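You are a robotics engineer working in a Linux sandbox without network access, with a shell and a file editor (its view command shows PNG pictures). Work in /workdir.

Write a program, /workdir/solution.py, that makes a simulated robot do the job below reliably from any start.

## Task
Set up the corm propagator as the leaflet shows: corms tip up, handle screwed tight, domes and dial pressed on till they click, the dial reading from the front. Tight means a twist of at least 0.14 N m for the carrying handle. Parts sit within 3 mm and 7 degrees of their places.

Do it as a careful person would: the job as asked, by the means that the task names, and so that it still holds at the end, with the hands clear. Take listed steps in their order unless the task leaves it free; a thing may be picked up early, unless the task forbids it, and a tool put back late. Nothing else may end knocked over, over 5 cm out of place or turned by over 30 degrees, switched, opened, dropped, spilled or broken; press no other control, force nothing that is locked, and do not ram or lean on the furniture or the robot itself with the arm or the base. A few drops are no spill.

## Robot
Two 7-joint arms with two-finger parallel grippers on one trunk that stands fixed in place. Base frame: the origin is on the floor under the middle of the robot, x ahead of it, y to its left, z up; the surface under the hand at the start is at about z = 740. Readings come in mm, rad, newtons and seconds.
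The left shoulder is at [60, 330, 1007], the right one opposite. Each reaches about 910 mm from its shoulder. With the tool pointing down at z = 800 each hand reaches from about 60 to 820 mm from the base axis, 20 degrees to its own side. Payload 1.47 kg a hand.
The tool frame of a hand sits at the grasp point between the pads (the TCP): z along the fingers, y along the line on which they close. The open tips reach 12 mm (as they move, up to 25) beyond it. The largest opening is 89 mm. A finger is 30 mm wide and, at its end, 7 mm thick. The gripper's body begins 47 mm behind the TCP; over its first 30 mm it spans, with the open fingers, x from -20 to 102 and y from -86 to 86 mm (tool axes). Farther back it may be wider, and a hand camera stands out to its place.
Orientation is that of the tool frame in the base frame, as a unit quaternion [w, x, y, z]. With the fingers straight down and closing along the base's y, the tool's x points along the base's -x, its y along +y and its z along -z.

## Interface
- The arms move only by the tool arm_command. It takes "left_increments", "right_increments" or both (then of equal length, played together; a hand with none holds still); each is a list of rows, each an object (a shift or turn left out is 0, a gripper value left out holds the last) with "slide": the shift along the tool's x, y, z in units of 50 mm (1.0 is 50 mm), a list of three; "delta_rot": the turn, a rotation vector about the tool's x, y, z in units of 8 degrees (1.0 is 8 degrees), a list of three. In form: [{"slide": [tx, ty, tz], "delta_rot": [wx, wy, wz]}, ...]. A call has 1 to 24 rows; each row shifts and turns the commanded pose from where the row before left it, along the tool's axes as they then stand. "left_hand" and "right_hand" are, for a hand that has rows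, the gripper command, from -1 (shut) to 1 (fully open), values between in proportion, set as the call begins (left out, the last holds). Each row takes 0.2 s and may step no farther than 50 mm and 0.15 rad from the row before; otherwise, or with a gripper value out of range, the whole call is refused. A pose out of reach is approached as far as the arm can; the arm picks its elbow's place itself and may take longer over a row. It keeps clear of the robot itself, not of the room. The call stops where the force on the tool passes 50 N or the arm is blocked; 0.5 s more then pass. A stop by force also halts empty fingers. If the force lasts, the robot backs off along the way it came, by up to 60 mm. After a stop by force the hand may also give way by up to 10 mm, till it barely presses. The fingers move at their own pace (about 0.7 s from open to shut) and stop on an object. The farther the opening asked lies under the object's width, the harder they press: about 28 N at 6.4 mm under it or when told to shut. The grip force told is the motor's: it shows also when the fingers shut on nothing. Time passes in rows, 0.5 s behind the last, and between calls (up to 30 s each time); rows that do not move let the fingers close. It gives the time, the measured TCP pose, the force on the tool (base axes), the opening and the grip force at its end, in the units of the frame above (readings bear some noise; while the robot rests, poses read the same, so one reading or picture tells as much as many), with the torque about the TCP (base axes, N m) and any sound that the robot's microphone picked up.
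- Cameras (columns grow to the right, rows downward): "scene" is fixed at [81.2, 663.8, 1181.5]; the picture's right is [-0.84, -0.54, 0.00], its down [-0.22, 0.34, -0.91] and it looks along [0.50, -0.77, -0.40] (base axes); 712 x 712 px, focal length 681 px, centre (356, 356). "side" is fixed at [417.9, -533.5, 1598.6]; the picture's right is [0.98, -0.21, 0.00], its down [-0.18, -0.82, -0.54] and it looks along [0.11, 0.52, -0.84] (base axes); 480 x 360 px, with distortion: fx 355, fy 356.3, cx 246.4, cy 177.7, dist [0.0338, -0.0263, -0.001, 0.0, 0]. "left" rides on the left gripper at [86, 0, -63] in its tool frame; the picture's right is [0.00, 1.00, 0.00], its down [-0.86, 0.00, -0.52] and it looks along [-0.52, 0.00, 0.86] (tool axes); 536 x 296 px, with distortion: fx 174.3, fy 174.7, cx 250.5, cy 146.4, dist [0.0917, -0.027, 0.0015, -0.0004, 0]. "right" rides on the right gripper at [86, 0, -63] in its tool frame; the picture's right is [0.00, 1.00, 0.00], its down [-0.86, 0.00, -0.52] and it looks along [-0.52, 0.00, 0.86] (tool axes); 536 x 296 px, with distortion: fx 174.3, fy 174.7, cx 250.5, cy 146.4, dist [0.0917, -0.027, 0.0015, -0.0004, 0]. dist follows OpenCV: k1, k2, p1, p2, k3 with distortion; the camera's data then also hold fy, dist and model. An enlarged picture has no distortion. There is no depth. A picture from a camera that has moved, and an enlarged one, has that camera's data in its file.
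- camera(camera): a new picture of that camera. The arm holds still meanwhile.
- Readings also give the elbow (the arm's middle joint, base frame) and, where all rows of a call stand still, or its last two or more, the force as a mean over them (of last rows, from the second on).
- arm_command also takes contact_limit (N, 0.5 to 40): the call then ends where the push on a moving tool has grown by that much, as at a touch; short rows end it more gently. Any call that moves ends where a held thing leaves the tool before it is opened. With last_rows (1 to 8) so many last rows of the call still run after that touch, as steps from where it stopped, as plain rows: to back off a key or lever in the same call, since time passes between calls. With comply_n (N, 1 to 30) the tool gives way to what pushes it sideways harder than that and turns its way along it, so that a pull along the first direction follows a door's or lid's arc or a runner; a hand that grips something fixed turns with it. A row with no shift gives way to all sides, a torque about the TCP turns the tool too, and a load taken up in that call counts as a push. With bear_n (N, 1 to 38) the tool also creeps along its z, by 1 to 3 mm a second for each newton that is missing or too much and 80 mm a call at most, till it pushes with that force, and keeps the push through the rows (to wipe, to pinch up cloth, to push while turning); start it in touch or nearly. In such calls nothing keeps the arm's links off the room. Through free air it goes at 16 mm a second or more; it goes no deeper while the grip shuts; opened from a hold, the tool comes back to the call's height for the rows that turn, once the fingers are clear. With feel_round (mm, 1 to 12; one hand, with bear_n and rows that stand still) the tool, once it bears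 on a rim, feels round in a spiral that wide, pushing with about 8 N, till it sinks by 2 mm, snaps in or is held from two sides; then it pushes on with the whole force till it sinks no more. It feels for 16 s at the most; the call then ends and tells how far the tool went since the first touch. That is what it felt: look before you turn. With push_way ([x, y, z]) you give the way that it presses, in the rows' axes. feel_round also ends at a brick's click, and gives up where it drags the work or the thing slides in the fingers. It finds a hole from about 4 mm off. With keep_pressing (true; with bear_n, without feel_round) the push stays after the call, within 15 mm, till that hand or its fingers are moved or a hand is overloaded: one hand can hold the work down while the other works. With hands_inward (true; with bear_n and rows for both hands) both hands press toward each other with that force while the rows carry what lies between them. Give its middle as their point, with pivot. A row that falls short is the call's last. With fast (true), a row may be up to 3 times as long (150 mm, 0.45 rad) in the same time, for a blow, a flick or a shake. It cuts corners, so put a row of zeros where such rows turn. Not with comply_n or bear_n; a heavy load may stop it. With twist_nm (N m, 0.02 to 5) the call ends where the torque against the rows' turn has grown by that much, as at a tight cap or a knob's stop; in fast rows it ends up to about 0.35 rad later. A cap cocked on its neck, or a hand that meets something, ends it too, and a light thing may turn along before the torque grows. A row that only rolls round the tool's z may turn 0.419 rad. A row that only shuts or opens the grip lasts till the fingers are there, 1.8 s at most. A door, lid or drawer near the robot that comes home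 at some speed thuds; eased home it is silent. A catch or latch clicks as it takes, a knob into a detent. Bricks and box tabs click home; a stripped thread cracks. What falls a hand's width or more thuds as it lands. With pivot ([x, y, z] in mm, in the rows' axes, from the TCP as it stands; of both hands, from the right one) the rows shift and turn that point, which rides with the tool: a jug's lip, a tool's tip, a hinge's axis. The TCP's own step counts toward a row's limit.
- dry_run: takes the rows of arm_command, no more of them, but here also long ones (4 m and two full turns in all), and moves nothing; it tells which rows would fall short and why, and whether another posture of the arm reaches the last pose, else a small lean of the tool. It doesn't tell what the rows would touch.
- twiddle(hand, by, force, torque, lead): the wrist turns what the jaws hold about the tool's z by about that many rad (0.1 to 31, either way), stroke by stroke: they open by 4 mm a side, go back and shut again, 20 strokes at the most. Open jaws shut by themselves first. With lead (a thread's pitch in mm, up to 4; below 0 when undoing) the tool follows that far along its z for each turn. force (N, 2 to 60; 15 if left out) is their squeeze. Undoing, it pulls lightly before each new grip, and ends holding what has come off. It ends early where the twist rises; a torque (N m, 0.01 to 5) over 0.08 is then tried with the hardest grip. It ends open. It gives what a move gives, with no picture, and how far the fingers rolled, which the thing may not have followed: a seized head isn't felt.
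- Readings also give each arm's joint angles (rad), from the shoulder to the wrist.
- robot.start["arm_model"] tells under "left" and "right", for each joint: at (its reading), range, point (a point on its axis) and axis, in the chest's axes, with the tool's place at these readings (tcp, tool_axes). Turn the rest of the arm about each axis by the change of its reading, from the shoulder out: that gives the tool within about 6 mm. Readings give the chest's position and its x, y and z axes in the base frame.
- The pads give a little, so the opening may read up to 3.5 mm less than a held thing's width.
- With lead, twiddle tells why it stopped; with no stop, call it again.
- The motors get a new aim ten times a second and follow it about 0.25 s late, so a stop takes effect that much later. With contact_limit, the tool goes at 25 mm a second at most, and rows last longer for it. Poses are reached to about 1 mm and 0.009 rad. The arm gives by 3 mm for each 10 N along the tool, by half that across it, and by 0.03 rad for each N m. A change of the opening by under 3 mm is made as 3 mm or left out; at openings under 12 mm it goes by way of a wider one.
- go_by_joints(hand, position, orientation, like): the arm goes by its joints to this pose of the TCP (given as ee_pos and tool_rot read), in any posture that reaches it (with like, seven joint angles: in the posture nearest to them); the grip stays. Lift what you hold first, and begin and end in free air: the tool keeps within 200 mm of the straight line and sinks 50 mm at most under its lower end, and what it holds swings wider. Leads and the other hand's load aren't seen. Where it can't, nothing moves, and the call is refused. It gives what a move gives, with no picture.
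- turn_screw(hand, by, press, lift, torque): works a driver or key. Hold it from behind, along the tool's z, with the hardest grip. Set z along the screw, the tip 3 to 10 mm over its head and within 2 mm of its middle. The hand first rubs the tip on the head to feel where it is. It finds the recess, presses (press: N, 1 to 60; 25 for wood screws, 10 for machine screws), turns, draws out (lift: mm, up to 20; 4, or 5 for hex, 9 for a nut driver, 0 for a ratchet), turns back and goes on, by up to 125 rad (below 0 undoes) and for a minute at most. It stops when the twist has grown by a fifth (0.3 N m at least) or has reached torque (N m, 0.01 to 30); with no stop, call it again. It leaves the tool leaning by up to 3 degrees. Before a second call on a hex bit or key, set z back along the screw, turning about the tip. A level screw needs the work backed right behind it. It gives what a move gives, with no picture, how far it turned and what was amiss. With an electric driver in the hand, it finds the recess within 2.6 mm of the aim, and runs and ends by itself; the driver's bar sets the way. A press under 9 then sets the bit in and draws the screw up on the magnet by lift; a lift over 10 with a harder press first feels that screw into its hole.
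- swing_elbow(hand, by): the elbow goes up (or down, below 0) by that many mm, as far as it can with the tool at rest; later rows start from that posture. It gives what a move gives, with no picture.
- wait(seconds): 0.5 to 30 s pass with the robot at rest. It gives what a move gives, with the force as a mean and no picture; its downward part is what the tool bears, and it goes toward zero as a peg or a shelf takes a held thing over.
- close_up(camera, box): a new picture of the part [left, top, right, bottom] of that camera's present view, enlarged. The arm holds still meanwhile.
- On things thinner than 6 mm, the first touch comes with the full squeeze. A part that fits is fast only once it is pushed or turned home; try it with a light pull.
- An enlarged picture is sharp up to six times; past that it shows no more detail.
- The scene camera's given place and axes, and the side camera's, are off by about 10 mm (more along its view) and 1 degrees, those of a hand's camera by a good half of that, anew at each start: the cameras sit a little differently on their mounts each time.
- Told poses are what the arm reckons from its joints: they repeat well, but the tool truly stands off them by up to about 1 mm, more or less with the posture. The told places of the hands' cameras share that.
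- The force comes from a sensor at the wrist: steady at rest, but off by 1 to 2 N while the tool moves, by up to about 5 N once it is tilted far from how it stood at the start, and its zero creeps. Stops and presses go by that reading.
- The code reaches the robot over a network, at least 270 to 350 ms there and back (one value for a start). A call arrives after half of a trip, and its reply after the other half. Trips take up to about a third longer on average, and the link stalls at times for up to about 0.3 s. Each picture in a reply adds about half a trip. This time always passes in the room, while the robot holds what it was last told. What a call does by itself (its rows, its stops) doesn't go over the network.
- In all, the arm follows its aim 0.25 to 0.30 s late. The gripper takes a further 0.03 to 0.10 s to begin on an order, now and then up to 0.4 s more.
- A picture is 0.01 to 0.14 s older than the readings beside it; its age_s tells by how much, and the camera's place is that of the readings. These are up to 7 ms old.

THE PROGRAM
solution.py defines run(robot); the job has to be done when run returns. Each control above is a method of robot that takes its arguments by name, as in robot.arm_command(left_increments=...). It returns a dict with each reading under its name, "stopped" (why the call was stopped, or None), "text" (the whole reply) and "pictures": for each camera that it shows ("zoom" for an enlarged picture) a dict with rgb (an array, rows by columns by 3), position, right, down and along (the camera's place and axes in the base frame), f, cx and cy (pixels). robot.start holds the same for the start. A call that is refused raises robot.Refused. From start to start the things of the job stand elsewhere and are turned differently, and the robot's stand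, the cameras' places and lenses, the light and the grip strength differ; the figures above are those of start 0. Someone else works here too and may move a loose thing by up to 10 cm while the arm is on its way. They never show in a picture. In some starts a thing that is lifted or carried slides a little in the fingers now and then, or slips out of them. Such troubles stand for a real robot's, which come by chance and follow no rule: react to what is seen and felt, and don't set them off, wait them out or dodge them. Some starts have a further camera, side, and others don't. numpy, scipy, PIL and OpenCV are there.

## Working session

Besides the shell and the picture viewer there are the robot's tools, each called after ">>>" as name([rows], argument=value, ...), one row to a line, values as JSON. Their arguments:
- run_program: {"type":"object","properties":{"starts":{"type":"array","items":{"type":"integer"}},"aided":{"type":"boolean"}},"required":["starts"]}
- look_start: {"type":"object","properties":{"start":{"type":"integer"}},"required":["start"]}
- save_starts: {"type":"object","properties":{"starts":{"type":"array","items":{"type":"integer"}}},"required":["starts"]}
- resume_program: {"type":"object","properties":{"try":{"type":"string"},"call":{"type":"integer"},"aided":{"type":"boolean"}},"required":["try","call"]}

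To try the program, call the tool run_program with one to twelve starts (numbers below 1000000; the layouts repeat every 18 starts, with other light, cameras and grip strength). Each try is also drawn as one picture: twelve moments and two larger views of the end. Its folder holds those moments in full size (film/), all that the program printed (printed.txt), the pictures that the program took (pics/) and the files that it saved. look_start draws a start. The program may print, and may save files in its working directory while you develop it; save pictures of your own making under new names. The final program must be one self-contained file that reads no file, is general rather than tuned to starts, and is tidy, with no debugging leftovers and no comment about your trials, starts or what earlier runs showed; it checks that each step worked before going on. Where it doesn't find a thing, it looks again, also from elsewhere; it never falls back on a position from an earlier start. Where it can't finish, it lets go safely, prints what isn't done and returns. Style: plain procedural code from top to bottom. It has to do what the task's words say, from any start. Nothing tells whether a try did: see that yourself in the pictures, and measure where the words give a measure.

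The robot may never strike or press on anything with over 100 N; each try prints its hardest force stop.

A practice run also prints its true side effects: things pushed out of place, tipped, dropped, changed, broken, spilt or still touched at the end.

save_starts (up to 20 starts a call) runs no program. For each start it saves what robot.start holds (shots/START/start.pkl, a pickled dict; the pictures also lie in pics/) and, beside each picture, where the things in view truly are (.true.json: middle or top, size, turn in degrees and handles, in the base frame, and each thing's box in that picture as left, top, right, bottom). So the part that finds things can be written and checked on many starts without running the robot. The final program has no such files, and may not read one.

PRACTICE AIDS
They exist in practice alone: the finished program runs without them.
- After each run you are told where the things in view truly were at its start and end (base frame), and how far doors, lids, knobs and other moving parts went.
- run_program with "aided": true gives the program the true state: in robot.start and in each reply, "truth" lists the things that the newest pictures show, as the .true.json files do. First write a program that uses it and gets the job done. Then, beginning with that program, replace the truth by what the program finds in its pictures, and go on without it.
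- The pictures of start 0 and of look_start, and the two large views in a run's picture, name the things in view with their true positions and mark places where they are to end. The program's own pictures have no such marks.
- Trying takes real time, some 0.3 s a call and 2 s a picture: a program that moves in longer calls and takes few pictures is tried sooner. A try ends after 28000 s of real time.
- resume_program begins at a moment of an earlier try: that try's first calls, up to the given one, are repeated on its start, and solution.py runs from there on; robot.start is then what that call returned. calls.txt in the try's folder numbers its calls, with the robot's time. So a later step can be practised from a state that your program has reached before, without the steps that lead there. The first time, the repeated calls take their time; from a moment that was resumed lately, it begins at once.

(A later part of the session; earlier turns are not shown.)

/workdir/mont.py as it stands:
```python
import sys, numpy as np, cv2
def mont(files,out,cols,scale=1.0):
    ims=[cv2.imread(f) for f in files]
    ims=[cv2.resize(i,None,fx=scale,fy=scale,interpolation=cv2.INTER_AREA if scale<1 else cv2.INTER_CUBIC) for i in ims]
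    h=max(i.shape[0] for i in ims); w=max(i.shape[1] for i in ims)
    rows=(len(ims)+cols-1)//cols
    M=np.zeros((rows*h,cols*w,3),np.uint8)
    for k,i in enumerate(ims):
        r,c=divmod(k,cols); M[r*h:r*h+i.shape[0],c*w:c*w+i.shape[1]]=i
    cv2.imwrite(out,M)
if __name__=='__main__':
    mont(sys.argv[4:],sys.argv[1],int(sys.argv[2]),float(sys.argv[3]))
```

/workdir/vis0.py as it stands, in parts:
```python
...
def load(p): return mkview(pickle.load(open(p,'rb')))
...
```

View /workdir/v/a.png

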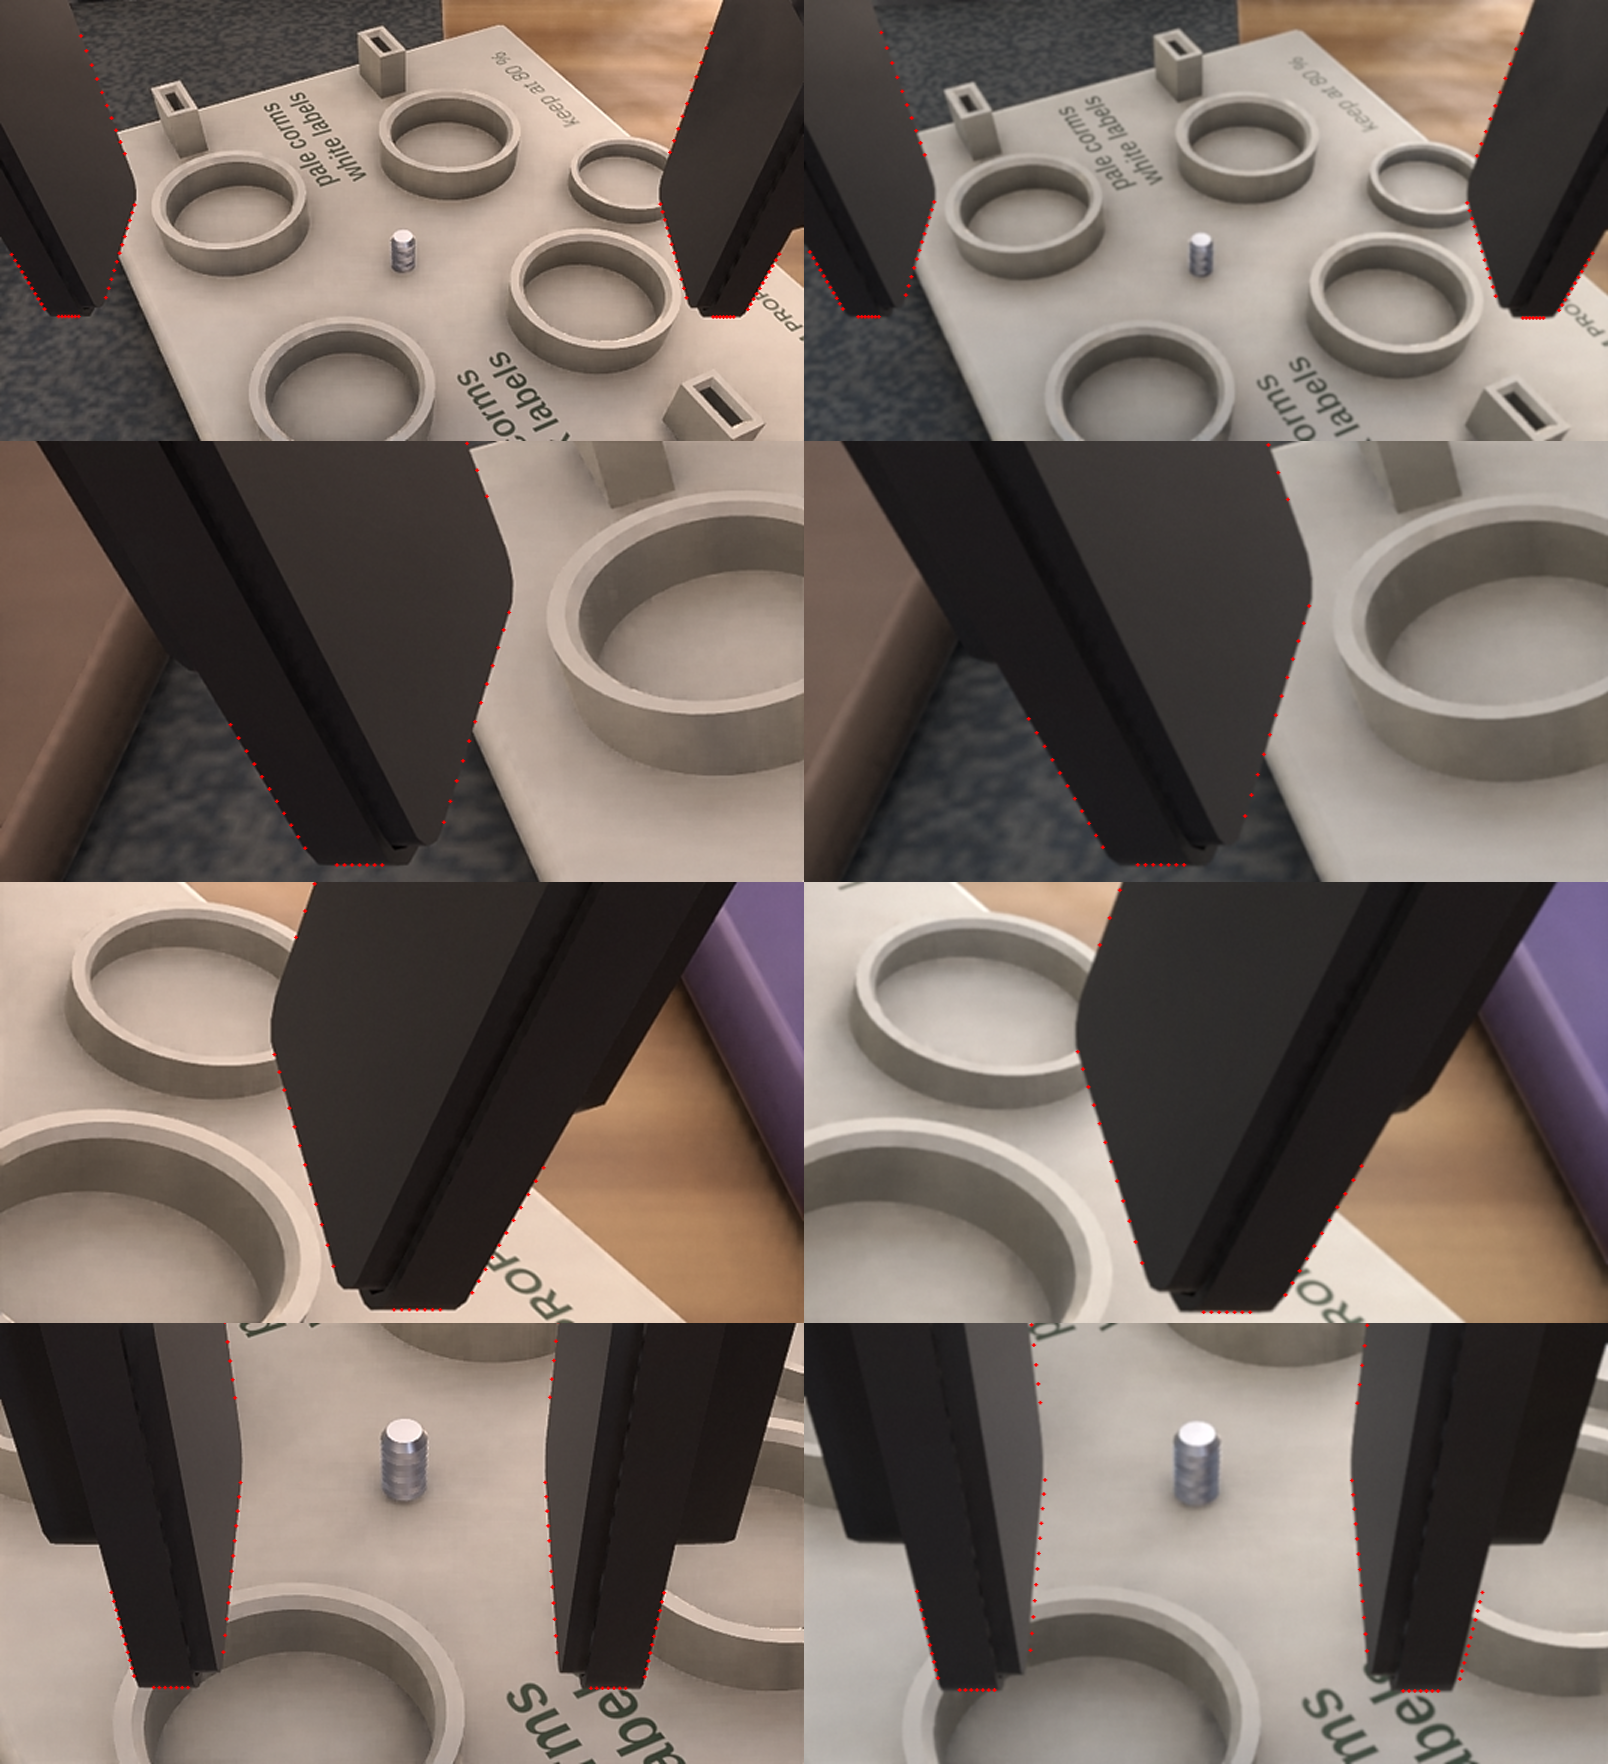

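```bash
cd /workdir; df -h . | tail -1; cat > p1_shapes.py <<'E'
import numpy as np
import cv2
from scipy import ndimage
from scipy.spatial.transform import Rotation as Rot

UP = np.array([0.0, 0.0, 1.0])
SIDE = {"left": 1, "right": -1}
OPEN = 88.8

# ---------------------------------------------------------------- shapes
# All sizes are in mm. A thing's origin is the middle of its foot; that of the base lies under
# its stud, with x to the right and y to the back. Round parts are given as (height, radius).
PROFILES = {
    "cup": [(0, 19.5), (36, 23.5)],
    "corm": [(0, 6), (2, 8), (19, 8), (27, 5), (27.1, 3), (34, 0.5)],
    "dome": [(0, 27), (5, 27), (5.1, 24), (36, 22), (40, 18), (40.1, 6.5), (52, 6.5)],
    "dial": [(0, 17), (14.5, 17), (16, 15.3)],
    "handle": [(0, 7.5), (13, 7.5), (17, 4.75), (91, 4.75), (91.1, 11), (95, 15), (111, 15), (115, 10)],
}
CORNERS = [(-1, -1), (1, -1), (-1, 1), (1, 1)]
PLATE = 16.0
RINGS = [np.array([45.0 * i, 42.0 * j, PLATE]) for i, j in CORNERS]
SLOTS = [np.array([100.0 * i, 42.0 * j, PLATE]) for i, j in CORNERS]
DIAL_RING = np.array([0.0, -90.0, PLATE])


def turn(degrees):
    c, s = np.cos(np.radians(degrees)), np.sin(np.radians(degrees))
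    return np.array([[c, -s, 0], [s, c, 0], [0, 0, 1.0]])


def unit(v):
    return v / (np.linalg.norm(v, axis=-1, keepdims=True) + 1e-12)


def wrap(degrees):
    return (degrees + 180) % 360 - 180


def yaw_of(R):
    return np.degrees(np.arctan2(R[1, 0], R[0, 0]))


def lean_of(R):
    return np.degrees(np.arccos(np.clip(R[2, 2], -1, 1)))


def to_world(frame, P):
    return np.asarray(P, float) @ frame["R"].T + frame["p"]


def to_local(frame, P):
    return (np.asarray(P, float) - frame["p"]) @ frame["R"]


def tip_z(gap):
    """How far the fingertips reach beyond the TCP at this opening."""
    return np.sqrt(55.0 ** 2 - (35.5 - (OPEN - gap) / 2) ** 2) - 30.0


def box_distance(P, middle, half):
    d = np.abs(P - middle) - half
    return np.linalg.norm(np.maximum(d, 0), axis=-1) + np.minimum(d.max(-1), 0)


def round_distance(P, profile):
    z, r = np.array(profile, float).T
    side = np.hypot(P[..., 0], P[..., 1]) - np.interp(P[..., 2], z, r)
    d = np.stack([side, np.maximum(z[0] - P[..., 2], P[..., 2] - z[-1])], -1)
    return np.linalg.norm(np.maximum(d, 0), axis=-1) + np.minimum(d.max(-1), 0)


def hand_boxes(gap):
    """The gripper as boxes (middle, half sizes) in the tool frame."""
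    tip, y = tip_z(gap), gap / 2
    knuckle = 51 + 0.42 * gap
    boxes = [((0, 0, -62), (24, 50, 15)), ((0, 0, -150), (37, 50, 73)),
             ((-44, 0, -99), (12, 18, 20)), ((90, 0, -80), (16, 13, 18)), ((56, 0, -108), (22, 6, 18))]
    for s in (-1, 1):
        boxes += [((0, s * (y + 3.5), tip - 20), (16, 3.5, 20)),
                  ((0, s * (y + 10), tip - 27), (10, 3.5, 17)),
                  ((0, s * (y + 10), tip - 50), (15, 11, 10)),
                  ((0, s * (y + knuckle) / 2, tip - 66), (8, (knuckle - y) / 2, 16))]
    return [(np.array(m, float), np.array(h, float)) for m, h in boxes]


def distance(thing, P):
    """Rough signed distance of world points from a thing."""
    Q, kind = to_local(thing, P), thing["kind"]
    if kind == "hand":
        parts = [box_distance(Q, m, h) for m, h in hand_boxes(thing["gap"])]
    elif kind == "label":
        parts = [box_distance(Q, (0, 0, 13), (6, 1.5, 13)), box_distance(Q, (0, 0, 38), (16, 1.5, 12))]
    elif kind == "base":
        parts = [box_distance(Q, (0, -15, 8), (120, 97.5, 8)), round_distance(Q, [(16, 4), (26.5, 4), (28, 2.7)])]
        parts += [box_distance(Q, s + (0, 0, 8), (10.2, 5.6, 8)) for s in SLOTS]
        for c, inner, outer, top in [(c, 22.5, 25.5, 11) for c in RINGS] + [(DIAL_RING, 18.2, 20.5, 6)]:
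            wall = round_distance(Q - c, [(0, outer), (top, outer)])
            parts.append(np.maximum(wall, inner - np.hypot(Q[..., 0] - c[0], Q[..., 1] - c[1])))
    else:
        parts = [round_distance(Q, PROFILES[kind])]
    return np.min(parts, axis=0)


# An outline is an array of edge samples: point, direction of the edge, way to its brighter side.
def circle(middle, radius, bright=0, count=48):
    a = np.arange(count) * 2 * np.pi / count
    out = np.c_[np.cos(a), np.sin(a), 0 * a]
    return np.c_[np.add(middle, radius * out), np.cross(UP, out), out * bright]


def line(a, b, bright=(0, 0, 0), step=2.0):
    a, b = np.array(a, float), np.array(b, float)
    count = max(2, int(np.linalg.norm(b - a) / step))
    s = (np.arange(count)[:, None] + 0.5) / count
    return np.c_[a + s * (b - a), np.tile(unit(b - a), (count, 1)), np.tile(bright, (count, 1))]


def rectangle(middle, hx, hy, bright=0, cut=1.0, step=2.0):
    sides = []
    for s in (-1, 1):
        sides.append(line((cut - hx, s * hy, 0), (hx - cut, s * hy, 0), (0, s * bright, 0), step))
        sides.append(line((s * hx, cut - hy, 0), (s * hx, hy - cut, 0), (s * bright, 0, 0), step))
    sides = np.vstack(sides)
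    sides[:, :3] += middle
    return sides


def flanks(eye, low, high, step=2.0):
    """The two silhouette lines of a cone between two (height, radius) pairs."""
    (z0, r0), (z1, r1) = low, high
    ratio = (r0 + (r1 - r0) * (eye[2] - z0) / (z1 - z0)) / max(np.hypot(eye[0], eye[1]), 1e-6)
    if abs(ratio) > 0.9:
        return np.zeros((0, 9))
    lines = []
    for s in (-1, 1):
        a = np.arctan2(eye[1], eye[0]) + s * np.arccos(ratio)
        out = np.array([np.cos(a), np.sin(a), 0])
        lines.append(line(r0 * out + z0 * UP, r1 * out + z1 * UP, step=step))
    return np.vstack(lines)


def outline(thing, eye):
    """The edges of a thing in its own frame, for an eye at that place."""
    kind = thing["kind"]
    if kind == "hand":
        tip, y, edges = tip_z(thing["gap"]), thing["gap"] / 2, []
        for s in (-1, 1):
            edges += [line((15.3, s * (y + 7.2), tip - 13), (15.3, s * (y + 7.2), tip - 3), (0, s, 0), 1),
                      line((15.3, s * (y + 2.5), tip - 1.5), (15.3, s * (y + 6), tip - 1.5), UP, 0.4),
                      line((-12, s * y, tip - 0.7), (12, s * y, tip - 0.7), UP),
                      line((-15, s * y, tip - 25), (-15, s * y, tip - 6), (-1, 0, 0))]
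    elif kind == "base":
        edges = [circle(DIAL_RING + 6 * UP, 20.5, -1), circle(DIAL_RING + 5.3 * UP, 17.4, 1)]
        for ring, slot in zip(RINGS, SLOTS):
            edges += [circle(ring + 11 * UP, 25.5, -1), circle(ring + 9.8 * UP, 21.25, 1),
                      rectangle(slot + 16.1 * UP, 10.25, 5.6, -1), rectangle(slot + 14.7 * UP, 6.5, 1.87, 1)]
    elif kind == "label":
        edges = []
        for y in (-1.5, 1.5):
            edges += [line((-15, y, 50), (15, y, 50))]
            for s in (-1, 1):
                edges += [line((s * 16, y, 27), (s * 16, y, 49)), line((s * 7, y, 26), (s * 15, y, 26)),
                          line((s * 6, y, 1), (s * 6, y, 25)), line((s * 0.5, y, 0), (s * 5.5, y, 0))]
        edges += [line((s * 16, -1, z), (s * 16, 1, z), step=0.5) for s in (-1, 1) for z in (26, 50)]
        edges += [line((s * 6, -1, 0), (s * 6, 1, 0), step=0.5) for s in (-1, 1)]
    else:
        shape = PROFILES[kind]
        edges = [flanks(eye, a, b) for a, b in zip(shape, shape[1:]) if b[0] - a[0] > 3]
        rims = {"cup": [(0, 19.5, 0), (36, 23.5, 0), (33.5, 20.3, -1), (30.5, 8.6, 1)],
                "corm": [(2, 8, 0), (27.1, 3, 0)],
                "dome": [(0, 27, 0), (5, 27, 0), (40.1, 6.5, -1), (52, 6.5, 0)],
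                "dial": [(0, 17, 0), (14.5, 17, 0), (16, 15, -1)],
                "handle": [(0, 7.5, 0), (95, 15, 0), (111, 15, 0), (115, 10, 0)]}[kind]
        edges += [circle(z * UP, r, bright, int(16 + 2 * r)) for z, r, bright in rims]
    return np.vstack(edges)
E
cat > p2_fit.py <<'E'


# ---------------------------------------------------------------- pictures
def make_view(picture):
    left, _, right = np.linalg.svd(np.c_[picture["right"], picture["down"], picture["along"]])
    return {"p": np.array(picture["position"], float), "R": left @ right, "rgb": picture["rgb"],
            "f": picture["f"], "fy": picture.get("fy", picture["f"]), "cx": picture["cx"],
            "cy": picture["cy"], "dist": picture.get("dist", np.zeros(5)), "hands": []}


def project(view, P):
    c = to_local(view, P)
    z = np.maximum(c[..., 2], 1.0)
    x, y = c[..., 0] / z, c[..., 1] / z
    if np.any(view["dist"]):
        k1, k2, p1, p2, k3 = view["dist"]
        r2 = np.minimum(x * x + y * y, 3.2)
        gain = 1 + r2 * (k1 + r2 * (k2 + r2 * k3))
        x, y = (x * gain + 2 * p1 * x * y + p2 * (r2 + 2 * x * x),
                y * gain + p1 * (r2 + 2 * y * y) + 2 * p2 * x * y)
    return np.stack([view["cx"] + view["f"] * x, view["cy"] + view["fy"] * y], -1)


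def in_picture(view, uv, border=3):
    height, width = view["rgb"].shape[:2]
    return (uv.min(-1) > border) & (uv[..., 0] < width - 1 - border) & (uv[..., 1] < height - 1 - border)


def hidden(view, P, things, margin, start=0.0):
    """Which points have one of the things between them and the camera."""
    steps = start + np.r_[np.arange(0, 12, 1.5), np.arange(12, 130, 4.0)]
    way = view["p"] - P
    steps = np.minimum(steps, np.linalg.norm(way, axis=1)[:, None] - 45)
    ray = P[:, None] + unit(way)[:, None] * steps[..., None]
    result = np.zeros(len(P), bool)
    for thing in things:
        reach = {"base": 170, "hand": 130, "handle": 120}.get(thing["kind"], 60)
        near = np.linalg.norm(ray - thing["p"], axis=-1) < reach
        blocked = np.zeros(near.shape, bool)
        blocked[near] = distance(thing, ray[near]) < margin
        result |= blocked.any(1)
    return result


def visible_edges(view, thing, others):
    E = outline(thing, to_local(thing, view["p"]))
    E = np.c_[to_world(thing, E[:, :3]), E[:, 3:6] @ thing["R"].T, E[:, 6:] @ thing["R"].T]
    E = E[in_picture(view, project(view, E[:, :3]))]
    if thing["kind"] == "hand" or not len(E):
        return E
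    keep = ~hidden(view, E[:, :3], view["hands"] + list(others), 0.8)
    if thing["kind"] == "dome":
        keep &= ~((to_local(thing, E[:, :3])[:, 2] > 40) & hidden(view, E[:, :3], [thing], -0.3, 1.5))
    elif thing["kind"] == "cup":
        inner = np.hypot(*to_local(thing, E[:, :3])[:, :2].T) < 20.4
        high = to_local(thing, E[:, :3])[:, 2] > 25
        ray = unit(to_local(thing, view["p"]) - to_local(thing, E[:, :3]))
        rise = (36 - to_local(thing, E[:, :3])[:, 2]) / np.maximum(ray[:, 2], 0.05)
        mouth = np.hypot(*(to_local(thing, E[:, :3]) + ray * rise[:, None])[:, :2].T)
        keep &= np.where(inner & high, mouth < 20.4, ~hidden(view, E[:, :3], [thing], -0.3, 1.5))
    elif thing["kind"] != "base":
        keep &= ~hidden(view, E[:, :3], [thing], -0.2, 1.0)
    return E[keep]


def find_edges(view, E, reach):
    """The nearest clear edge in the picture across each sample: place, normal, weight, px per mm."""
    P = E[:, :3]
    uv = project(view, P)
    along = unit(project(view, P + 0.2 * E[:, 3:6]) - uv)
    normal = np.c_[along[:, 1], -along[:, 0]]
    normal[((project(view, P + 0.2 * E[:, 6:]) - uv) * normal).sum(1) < 0] *= -1
    scale = view["f"] / to_local(view, P)[:, 2]
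    span = np.maximum(reach * scale, 2.0)
    blur = max(0.7, np.median(span) / 10)
    image = cv2.GaussianBlur(view["rgb"].astype(np.float32), (0, 0), blur)
    ticks = np.linspace(-1, 1, 31)
    profile = 0
    for k in (-1.5, 0, 1.5):
        q = uv[:, None] + (ticks * span[:, None])[..., None] * normal[:, None] + k * along[:, None]
        q = q.astype(np.float32)
        profile = profile + cv2.remap(image, q[..., 0], q[..., 1], cv2.INTER_CUBIC,
                                      borderMode=cv2.BORDER_REPLICATE) / 3
    slope = (profile[:, 2:] - profile[:, :-2]) / (span[:, None, None] * 2 / 15) * 2.5 * np.hypot(blur, 1)
    step = np.where(E[:, 6:].any(1)[:, None], slope.mean(2), np.sqrt((slope ** 2).mean(2)))
    peak = (step[:, 1:-1] >= step[:, 2:]) & (step[:, 1:-1] >= step[:, :-2])
    score = peak * np.sqrt(np.maximum(step[:, 1:-1], 0)) * np.exp(-ticks[2:-2] ** 2)
    i, rows = score.argmax(1) + 1, np.arange(len(P))
    a, b, c = step[rows, i - 1], step[rows, i], step[rows, i + 1]
    shift = (ticks[i + 1] + np.clip(0.5 * (a - c) / (a - 2 * b + c - 1e-9), -1, 1) / 15) * span
    found = uv + shift[:, None] * normal
    weight = np.clip((b - 3) / 10, 0, 1) * (score.max(1) > 0) * in_picture(view, found)
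    return found, normal, weight, scale


def fit(thing, views, spread, reaches=(3, 2, 1.2, 0.8), others=(), axes=np.eye(3), pivot=None):
    """Moves a copy of the thing till its edges match the pictures. spread is the leeway along and
    about the axes, in mm and degrees. The copy's 'match' is the share of its edges that were found."""
    pivot = thing["p"] if pivot is None else pivot
    spread = np.r_[spread[:3], np.radians(spread[3:])]
    free = np.flatnonzero(spread)

    def posed(x):
        R = Rot.from_rotvec(axes @ (x * spread)[3:]).as_matrix()
        return dict(thing, p=pivot + R @ (thing["p"] - pivot) + axes @ (x * spread)[:3], R=R @ thing["R"])

    def misfit(x):
        moved = posed(x)
        return np.concatenate([((project(view, to_world(moved, P)) - found) * normal).sum(1) / scale
                               for view, P, found, normal, _, scale in seen])

    x, error, weight, scale = np.zeros(6), np.zeros(0), np.zeros(0), np.ones(0)
    for reach in reaches:
        seen, moved = [], posed(x)
        for view in views:
            E = visible_edges(view, moved, others)
            if len(E):
                seen.append((view, to_local(moved, E[:, :3])) + find_edges(view, E, reach))
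        if not seen:
            return dict(thing, match=0.0, count=0)
        weight, scale = (np.concatenate([s[k] for s in seen]) for k in (4, 5))
        for _ in range(4):
            error = misfit(x)
            J = np.array([(misfit(x + 1e-3 * np.eye(6)[k]) - error) / 1e-3 for k in free]).T.reshape(len(error), -1)
            w = weight / (1 + (error / (0.25 * reach)) ** 2) / 0.5 ** 2
            x[free] -= np.linalg.solve(J.T @ (J * w[:, None]) + np.eye(len(free)), J.T @ (w * error) + x[free])
    good = weight * (np.abs(misfit(x)) < np.maximum(0.5, 0.8 / scale))
    return dict(posed(x), match=float(good.mean()), count=len(good))
E
cat > dbg.py <<'E'


import pickle, time
DBG = {"n": 0}
def overlay(view, things, k=1.5, others=None):
    im = cv2.resize(np.ascontiguousarray(view["rgb"][..., ::-1]), None, fx=k, fy=k, interpolation=cv2.INTER_CUBIC)
    for t in things:
        E = visible_edges(view, t, others if others is not None else [])
        for u in (project(view, E[:, :3]) if len(E) else []):
            cv2.circle(im, (int(((u[0] + .5) * k - .5) * 16), int(((u[1] + .5) * k - .5) * 16)), 16, (0, 0, 255), -1, cv2.LINE_AA, 4)
    return np.ascontiguousarray(im[::-1, ::-1])
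def show(tag, view, things, others=None):
    DBG["n"] += 1
    im = overlay(view, things, others=others)
    cv2.putText(im, f"{DBG['n']} {tag} " + " ".join(f"{t.get('match', 0):.2f}" for t in things[:4]), (4, 18), 0, 0.6, (255, 255, 0), 2)
    cv2.imwrite(f"d{DBG['n']:03d}_{tag}.jpg", im, [1, 88])
    v = dict(view, rgb=cv2.imencode(".png", view["rgb"])[1])
    pickle.dump((v, things, others), open(f"d{DBG['n']:03d}_{tag}.pkl", "wb"))
def unshow(path):
    v, things, others = pickle.load(open(path, "rb"))
    v["rgb"] = cv2.imdecode(v["rgb"], 1)
    return v, things, others
def fmt(t):
    return f"{t['kind']} {np.round(t['p'], 2).tolist()} yaw {yaw_of(t['R']):.2f} lean {lean_of(t['R']):.2f} match {t.get('match', 0):.2f}/{t.get('count', 0)}"
def st(h, tag=""):
    a = ARMS[h]; r = STATE["reply"]
    extra = [l for l in r["text"].split("\n") if not any(k in l for k in ("_ee_pos", "_tool_rot", "_ft_force", "_torque", "_finger_gap", "_gripper_force", "_joint a", "_elbow", "chest", "time_s", "mean force", "allow a turn"))]
    print("  ", tag, r["time_s"], a["p"].round(1).tolist(), "e", (a["p"] - a["aim"]).round(1).tolist(), "yaw %.1f" % a["yaw"], "F", a["force"].round(1).tolist(), "T", r[h + "_torque"], "gap", a["gap"], r[h + "_gripper_force"], "j3,7", a["joints"][2], a["joints"][6], r["stopped"], extra)
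E
cat > p3_move.py <<'E'


# ---------------------------------------------------------------- arms
STATE = {}
ARMS = {"left": {}, "right": {}}


def orient(yaw, tilt):
    """Tool pointing down, its camera side turned away from 'yaw', its fingers leant toward it by 'tilt'."""
    return Rot.from_euler("ZY", [yaw, -tilt], degrees=True).as_matrix() @ np.diag([-1.0, 1.0, -1.0])


def note(reply):
    for hand, arm in ARMS.items():
        w, x, y, z = reply[hand + "_tool_rot"]
        arm.update(p=np.array(reply[hand + "_ee_pos"], float), R=Rot.from_quat([x, y, z, w]).as_matrix(),
                   gap=reply[hand + "_finger_gap"], force=np.array(reply[hand + "_ft_force"], float),
                   joints=reply[hand + "_joint angles"])
    STATE["reply"] = reply
    return reply


def heading(hand, p):
    return np.degrees(np.arctan2(p[1] - 330 * SIDE[hand], p[0] - 60))


def take_aim_from_reading(hand):
    arm = ARMS[hand]
    yaw = np.degrees(np.arctan2(-arm["R"][0, 1], arm["R"][1, 1]))
    rough = heading(hand, arm["p"]) + SIDE[hand] * (np.degrees(arm["joints"][6]) + 180)
    rough = arm.get("yaw", rough) if abs(wrap(yaw - arm.get("yaw", yaw))) < 5 else rough
    z = turn(-yaw) @ arm["R"][:, 2]
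    arm.update(aim=arm["p"].copy(), aim_R=arm["R"].copy(), yaw=rough + wrap(yaw - rough),
               tilt=np.degrees(np.arctan2(z[0], -z[2])))


def move(hand, p=None, yaw=None, tilt=None, gap=None, step=45.0, still=0, **options):
    arm = ARMS[hand]
    p = arm["aim"] if p is None else np.array(p, float)
    yaw = arm["yaw"] if yaw is None else yaw
    tilt = arm["tilt"] if tilt is None else tilt
    count = int(max(1, np.ceil(np.linalg.norm(p - arm["aim"]) / step),
                    np.ceil(np.hypot(yaw - arm["yaw"], tilt - arm["tilt"]) / 8)))
    rows, at, R = [], arm["aim"], arm["aim_R"]
    for s in np.arange(1, count + 1) / count:
        next_p = arm["aim"] + s * (p - arm["aim"])
        next_R = orient(arm["yaw"] + s * (yaw - arm["yaw"]), arm["tilt"] + s * (tilt - arm["tilt"]))
        rows.append({"slide": ((next_p - at) @ R / 50).tolist(),
                     "delta_rot": (Rot.from_matrix(R.T @ next_R).as_rotvec(degrees=True) / 8).tolist()})
        at, R = next_p, next_R
    rows += [{}] * still
    if gap is not None:
        options[hand + "_hand"] = float(np.clip(2 * gap / OPEN - 1, -1, 1))
    for first in range(0, len(rows), 24):
        reply = note(STATE["robot"].arm_command(**{hand + "_increments": rows[first:first + 24]}, **options))
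        if reply["stopped"] or "out of reach" in reply["text"] or "bear_n" in options:
            take_aim_from_reading(hand)
            return reply
    arm.update(aim=at, aim_R=R, yaw=yaw, tilt=tilt)
    return reply


def tool(hand):
    return {"kind": "hand", "p": ARMS[hand]["p"], "R": ARMS[hand]["R"], "gap": ARMS[hand]["gap"]}


def hand_view(hand, picture):
    """A view from a hand's camera, set where the calibration says the camera really sits."""
    view, arm = make_view(picture), ARMS[hand]
    R = view["R"] @ arm["told_mount"]["R"].T
    frame = dict(tool(hand), R=R, p=view["p"] - R @ arm["told_mount"]["p"])
    return dict(view, p=to_world(frame, arm["mount"]["p"]), R=R @ arm["mount"]["R"], hands=[frame])


def look(hand, P, size):
    """An enlarged picture that takes in a ball of that size round the point."""
    arm = ARMS[hand]
    lens = dict(arm["lens"], p=to_world(arm, arm["mount"]["p"]), R=arm["R"] @ arm["mount"]["R"])
    height, width = lens["rgb"].shape[:2]
    uv = project(lens, P + size / 2 * unit(np.array([[i, j, k] for i in (-1, 0, 1) for j in (-1, 0, 1) for k in (-1, 0, 1)], float)))
    half = np.array([width, height]) * np.clip((np.ptp(uv, axis=0) / (width, height)).max(), 1 / 6, 0.98) / 2
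    middle = np.clip((uv.min(0) + uv.max(0)) / 2, half, (width, height) - half)
    reply = STATE["robot"].close_up(camera=hand, box=np.r_[middle - half, middle + half].tolist())
    return hand_view(hand, reply["pictures"]["zoom"])


def begin(robot):
    STATE["robot"] = robot
    note(robot.start)
    for hand, arm in ARMS.items():
        take_aim_from_reading(hand)
        lens = make_view(robot.start["pictures"][hand])
        mount = {"p": to_local(arm, lens["p"]), "R": arm["R"].T @ lens["R"]}
        arm.update(lens=lens, told_mount=mount, mount=dict(mount))
E
cat > x1.py <<'E'


def calibrate(hand, base):
    arm = ARMS[hand]
    view = look(hand, to_world(arm, (0, 0, 0)), 70)
    for rnd in range(2):
        frame = view["hands"][0]
        base = fit(base, [view], (10, 10, 10, 1, 1, 3), (8, 5, 3, 2, 1.2, .8) if rnd == 0 else (2, 1.2, .8))
        level = Rot.align_vectors([UP], [base["R"][:, 2]])[0].as_matrix()
        view = dict(view, R=level @ view["R"])
        base = dict(base, p=view["p"] + level @ (base["p"] - view["p"]), R=level @ base["R"])
        fingers = fit(frame, [view], (8, 8, 8, 0, 0, 1), (8, 5, 3, 2, 1.2, .8) if rnd == 0 else (1.2, .8), axes=frame["R"])
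        print(fmt(base), fmt(fingers))
        arm["mount"] = {"p": to_local(fingers, view["p"]), "R": fingers["R"].T @ view["R"]}
        old = view
        view = dict(view, p=to_world(frame, arm["mount"]["p"]), R=frame["R"] @ arm["mount"]["R"])
        base = dict(base, p=to_world(view, to_local(old, base["p"])), R=view["R"] @ old["R"].T @ base["R"])
    show("cal", view, [base, frame])
    print(hand, arm["mount"]["p"].round(2), (arm["mount"]["p"] - arm["told_mount"]["p"]).round(2), fmt(base))
    return base


def run(robot):
    begin(robot)
    base = {"kind": "base", "p": np.array([571., -11.7, 740]), "R": turn(28)}
    move("left", [430, 330, 1000], 15)
    h = "right"
    move(h, [500, -15, 850], 0, 0)
    base = calibrate(h, base)
    move(h, [510, -15, 800], 0, 0, gap=0, still=3)
    spot = to_world(base, [0, 0, 16]) + [-35, 0, 0]
    spot = to_world(base, [-70, 0, 16])
    move(h, spot + [0, 0, 30]); st(h, "above")
    move(h, spot + [0, 0, 20], contact_limit=2, step=1); st(h, "touch")
    v = look(h, base["p"] + [-20, 0, 20], 150)
    b = fit(base, [v], (2, 2, 2, .2, .2, 1)); show("touch", v, [b]); print(fmt(b), "tip over foot", v["hands"][0]["p"][2] - tip_z(0) - b["p"][2])
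    move(h, spot + [0, 0, 100], gap=89); st(h)
    handle = {"kind": "handle", "p": np.array([458., -383, 744]), "R": turn(0)}
    move(h, [458, -383, 930], -20); st(h)
    v = look(h, handle["p"] + [0, 0, 70], 150)
    handle = fit(handle, [v], (8, 8, 1, 0, 0, 0), (8, 5, 3, 2, 1, .8)); show("handle", v, [handle]); print(fmt(handle))
    v = look(h, handle["p"] + [0, 0, 100], 60)
    handle = fit(handle, [v], (3, 3, 1, 0, 0, 0)); show("handle", v, [handle]); print(fmt(handle))
    move(h, handle["p"] + [0, 0, 93 + 24], gap=50); st(h)
    move(h, gap=0); st(h, "shut")
    move(h, ARMS[h]["aim"] + [0, 0, 70], step=15); st(h, "lift")
    held = dict(handle, p=handle["p"] + [0, 0, 70])
    v = look(h, held["p"] + [0, 0, 55], 130)
    t = fit(held, [v], (2, 2, 2, 2, 2, 0), pivot=ARMS[h]["p"]); show("held", v, [t]); print(fmt(t), to_local(v["hands"][0], t["p"]))
    move(h, base["p"] + [0, 0, 40 + 117], -20); st(h)
    held = dict(handle, p=ARMS[h]["p"] - [0, 0, 117])
    v = look(h, held["p"] + [0, 0, 55], 130)
    t = fit(held, [v], (2, 2, 2, 2, 2, 0), pivot=ARMS[h]["p"]); show("held", v, [t]); print(fmt(t), to_local(v["hands"][0], t["p"]))
    v = look(h, base["p"] + [0, 0, 25], 140)
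    b = fit(base, [v], (2, 2, 2, .2, .2, 1), others=[t]); show("base", v, [b, t]); print(fmt(b))
    d = b["p"] - t["p"]; d[2] += 31
    move(h, ARMS[h]["p"] + d); st(h, "over")
    v = look(h, base["p"] + [0, 0, 30], 30); show("over", v, [b, dict(t, p=t["p"] + d)])
    move(h, ARMS[h]["aim"] - [0, 0, 14], contact_limit=4, step=1); st(h, "down")
    v = look(h, base["p"] + [0, 0, 25], 30); show("down", v, [b])
    for i in range(3):
        note(robot.twiddle(hand=h, by=6.28, force=15, torque=0.05, lead=1.25)); take_aim_from_reading(h); st(h, "twiddle")
        v = look(h, base["p"] + [0, 0, 25], 30); show("tw", v, [b])
E
cat p1_shapes.py p2_fit.py dbg.py p3_move.py x1.py > solution.py
cat > sheet.py <<'E'
import sys,glob,cv2,numpy as np
from mont import mont
run=sorted(glob.glob(f'runs/{int(sys.argv[1]):03d}_*'))[0]
pat=sys.argv[2] if len(sys.argv)>2 else '*'
fs=[]
for p in pat.split(','):
    if '-' in p and p.replace('-','').isdigit():
        a,b=map(int,p.split('-')); fs+=[f for i in range(a,b+1) for f in glob.glob(f'{run}/d{i:03d}_*.jpg')]
    elif p.isdigit(): fs+=glob.glob(f'{run}/d{int(p):03d}_*.jpg')
    else: fs+=sorted(glob.glob(f'{run}/d*_{p}.jpg'))
cols=int(sys.argv[3]) if len(sys.argv)>3 else 3
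mont(fs,'v/s.png',cols,min(1,1600/cols/804)); print(len(fs))
E
```

```text
/dev/vda        252G  1.6G   80G   2% /
```

>>> run_program(starts=[0], aided=true)

```text
start 0: the program ran to its end; ended at 60 s after 28 calls; force stops 0; side effects: none; picture: runs/007_start0/film.png
truly, at the start (base frame, mm): propagator base middle [578.0, -25.0, 756.0], turned 28.0 degrees; green cup middle [578.0, 317.0, 762.0], turned -90.0 degrees; dark corm middle [487.0, 350.0, 761.0], turned -90.0 degrees; black corm label middle [460.0, -235.0, 769.0], turned -90.0 degrees; green cup middle [578.0, 227.0, 762.0], turned -90.0 degrees; pale corm middle [486.0, 298.0, 761.0], turned -90.0 degrees; white corm label middle [503.0, -235.0, 769.0], turned -90.0 degrees; green cup middle [661.0, 316.0, 762.0], turned -90.0 degrees; dark corm middle [486.0, 194.0, 761.0], turned -90.0 degrees; black corm label middle [460.0, -300.0, 769.0], turned -90.0 degrees; green cup middle [684.0, 238.0, 762.0], turned -108.0 degrees; pale corm middle [486.0, 246.0, 761.0], turned -90.0 degrees; white corm label middle [503.0, -300.0, 769.0], turned -90.0 degrees; clear dome middle [577.0, -265.0, 770.0], turned -90.0 degrees; clear dome middle [577.0, -355.0, 770.0], turned -90.0 degrees; clear dome middle [675.0, -248.0, 770.0], turned -169.0 degrees
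truly, at the end (base frame, mm): propagator base middle [578.0, -25.0, 756.0], turned 28.0 degrees; green cup middle [578.0, 317.0, 762.0], turned -90.0 degrees; dark corm middle [487.0, 350.0, 761.0], turned -90.0 degrees; black corm label middle [460.0, -235.0, 769.0], turned -90.0 degrees; green cup middle [578.0, 227.0, 762.0], turned -90.0 degrees; pale corm middle [486.0, 298.0, 761.0], turned -90.0 degrees; white corm label middle [503.0, -235.0, 769.0], turned -90.0 degrees; green cup middle [661.0, 316.0, 762.0], turned -90.0 degrees; dark corm middle [486.0, 194.0, 761.0], turned -90.0 degrees; black corm label middle [460.0, -300.0, 769.0], turned -90.0 degrees; green cup middle [684.0, 238.0, 762.0], turned -108.0 degrees; pale corm middle [486.0, 246.0, 761.0], turned -90.0 degrees; white corm label middle [503.0, -300.0, 769.0], turned -90.0 degrees; clear dome middle [577.0, -265.0, 770.0], turned -90.0 degrees; clear dome middle [577.0, -355.0, 770.0], turned -90.0 degrees; clear dome middle [675.0, -248.0, 770.0], turned -169.0 degrees
 [458.4, -381.9, 931.6] e [0.4, 1.1, 1.6] yaw -20.0 F [-0.1, 0.3, -0.1] T [-0.04, -0.02, 0.0] gap 88.8 0.0 j3,7 -0.749 -2.754 None []
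handle [455.6, -384.51, 744.37] yaw 0.00 lean 0.00 match 0.75/200
handle [455.72, -384.52, 744.14] yaw 0.00 lean 0.00 match 0.69/160
    18.5 [455.6, -383.3, 862.7] e [-0.1, 1.2, 1.6] yaw -20.0 F [0.0, -0.1, 0.0] T [0.01, -0.01, 0.0] gap 49.6 0.0 j3,7 -0.806 -2.836 None []
   shut 19.9 [455.5, -383.3, 862.7] e [-0.2, 1.2, 1.6] yaw -20.0 F [0.0, 0.2, 0.0] T [0.01, -0.05, 0.0] gap 30.1 27.9 j3,7 -0.803 -2.833 None []
   lift 22.6 [455.6, -383.2, 932.4] e [-0.1, 1.3, 1.3] yaw -20.0 F [0.0, 0.2, -0.7] T [-0.03, 0.0, -0.01] gap 30.1 27.5 j3,7 -0.733 -2.751 None []
handle [455.05, -384.45, 815.25] yaw 0.00 lean 0.69 match 0.77/180 [ -0.33394193  -0.98684286 117.15750114]
    25.9 [573.6, -11.1, 895.7] e [2.0, -0.3, -1.5] yaw -20.0 F [0.4, 0.1, -0.8] T [-0.02, 0.03, -0.01] gap 30.1 27.7 j3,7 -0.41 -2.374 None []
handle [571.87, -12.09, 777.7] yaw -0.00 lean 1.18 match 0.76/183 [ -0.37274332  -1.11021751 117.89259042]
base [570.93, -10.51, 740.5] yaw 27.61 lean 0.09 match 0.99/490
   over 28.4 [573.9, -10.1, 888.9] e [1.2, -0.6, -0.6] yaw -20.0 F [-0.2, -0.2, -0.6] T [0.02, -0.04, 0.0] gap 30.1 28.1 j3,7 -0.403 -2.375 None []
   down 30.8 [573.8, -9.6, 887.3] e [0.0, 0.0, 0.0] yaw -20.1 F [0.0, -0.1, 0.1] T [-0.03, -0.03, 0.0] gap 30.1 27.4 j3,7 -0.401 -2.375 stopped in row 5 (right hand): the force on the tool changed by as much as was asked; the commanded pose now lies on the row's line, as far along as the tool got ["stopped in row 5 (right hand): the force on the tool changed by as much as was asked; the commanded pose now lies on the row's line, as far along as the tool got"]
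   twiddle 53.3 [574.0, -9.4, 884.4] e [0.0, 0.0, 0.0] yaw -150.3 F [-0.4, -0.1, -0.1] T [0.01, -0.07, 0.0] gap 0.0 22.4 j3,7 -0.503 -0.136 the grip shut on nothing ['fingers rolled: 5.411', 'strokes: 2', 'stopped: the grip shut on nothing']
   twiddle 56.2 [574.1, -9.4, 884.3] e [0.0, 0.0, 0.0] yaw -150.3 F [-0.3, 0.1, 0.0] T [-0.02, -0.05, 0.01] gap 0.0 22.7 j3,7 -0.503 -0.136 the jaws are shut, and hold nothing ['fingers rolled: 0.0', 'strokes: 0', 'stopped: the jaws are shut, and hold nothing']
   twiddle 59.2 [574.0, -9.4, 884.3] e [0.0, 0.0, 0.0] yaw -150.3 F [-0.1, 0.0, 0.1] T [-0.01, -0.02, 0.01] gap 0.0 22.5 j3,7 -0.503 -0.136 the jaws are shut, and hold nothing ['fingers rolled: 0.0', 'strokes: 0', 'stopped: the jaws are shut, and hold nothing']
```

```bash
cd /workdir; python3 sheet.py 7
```

```text
12
```

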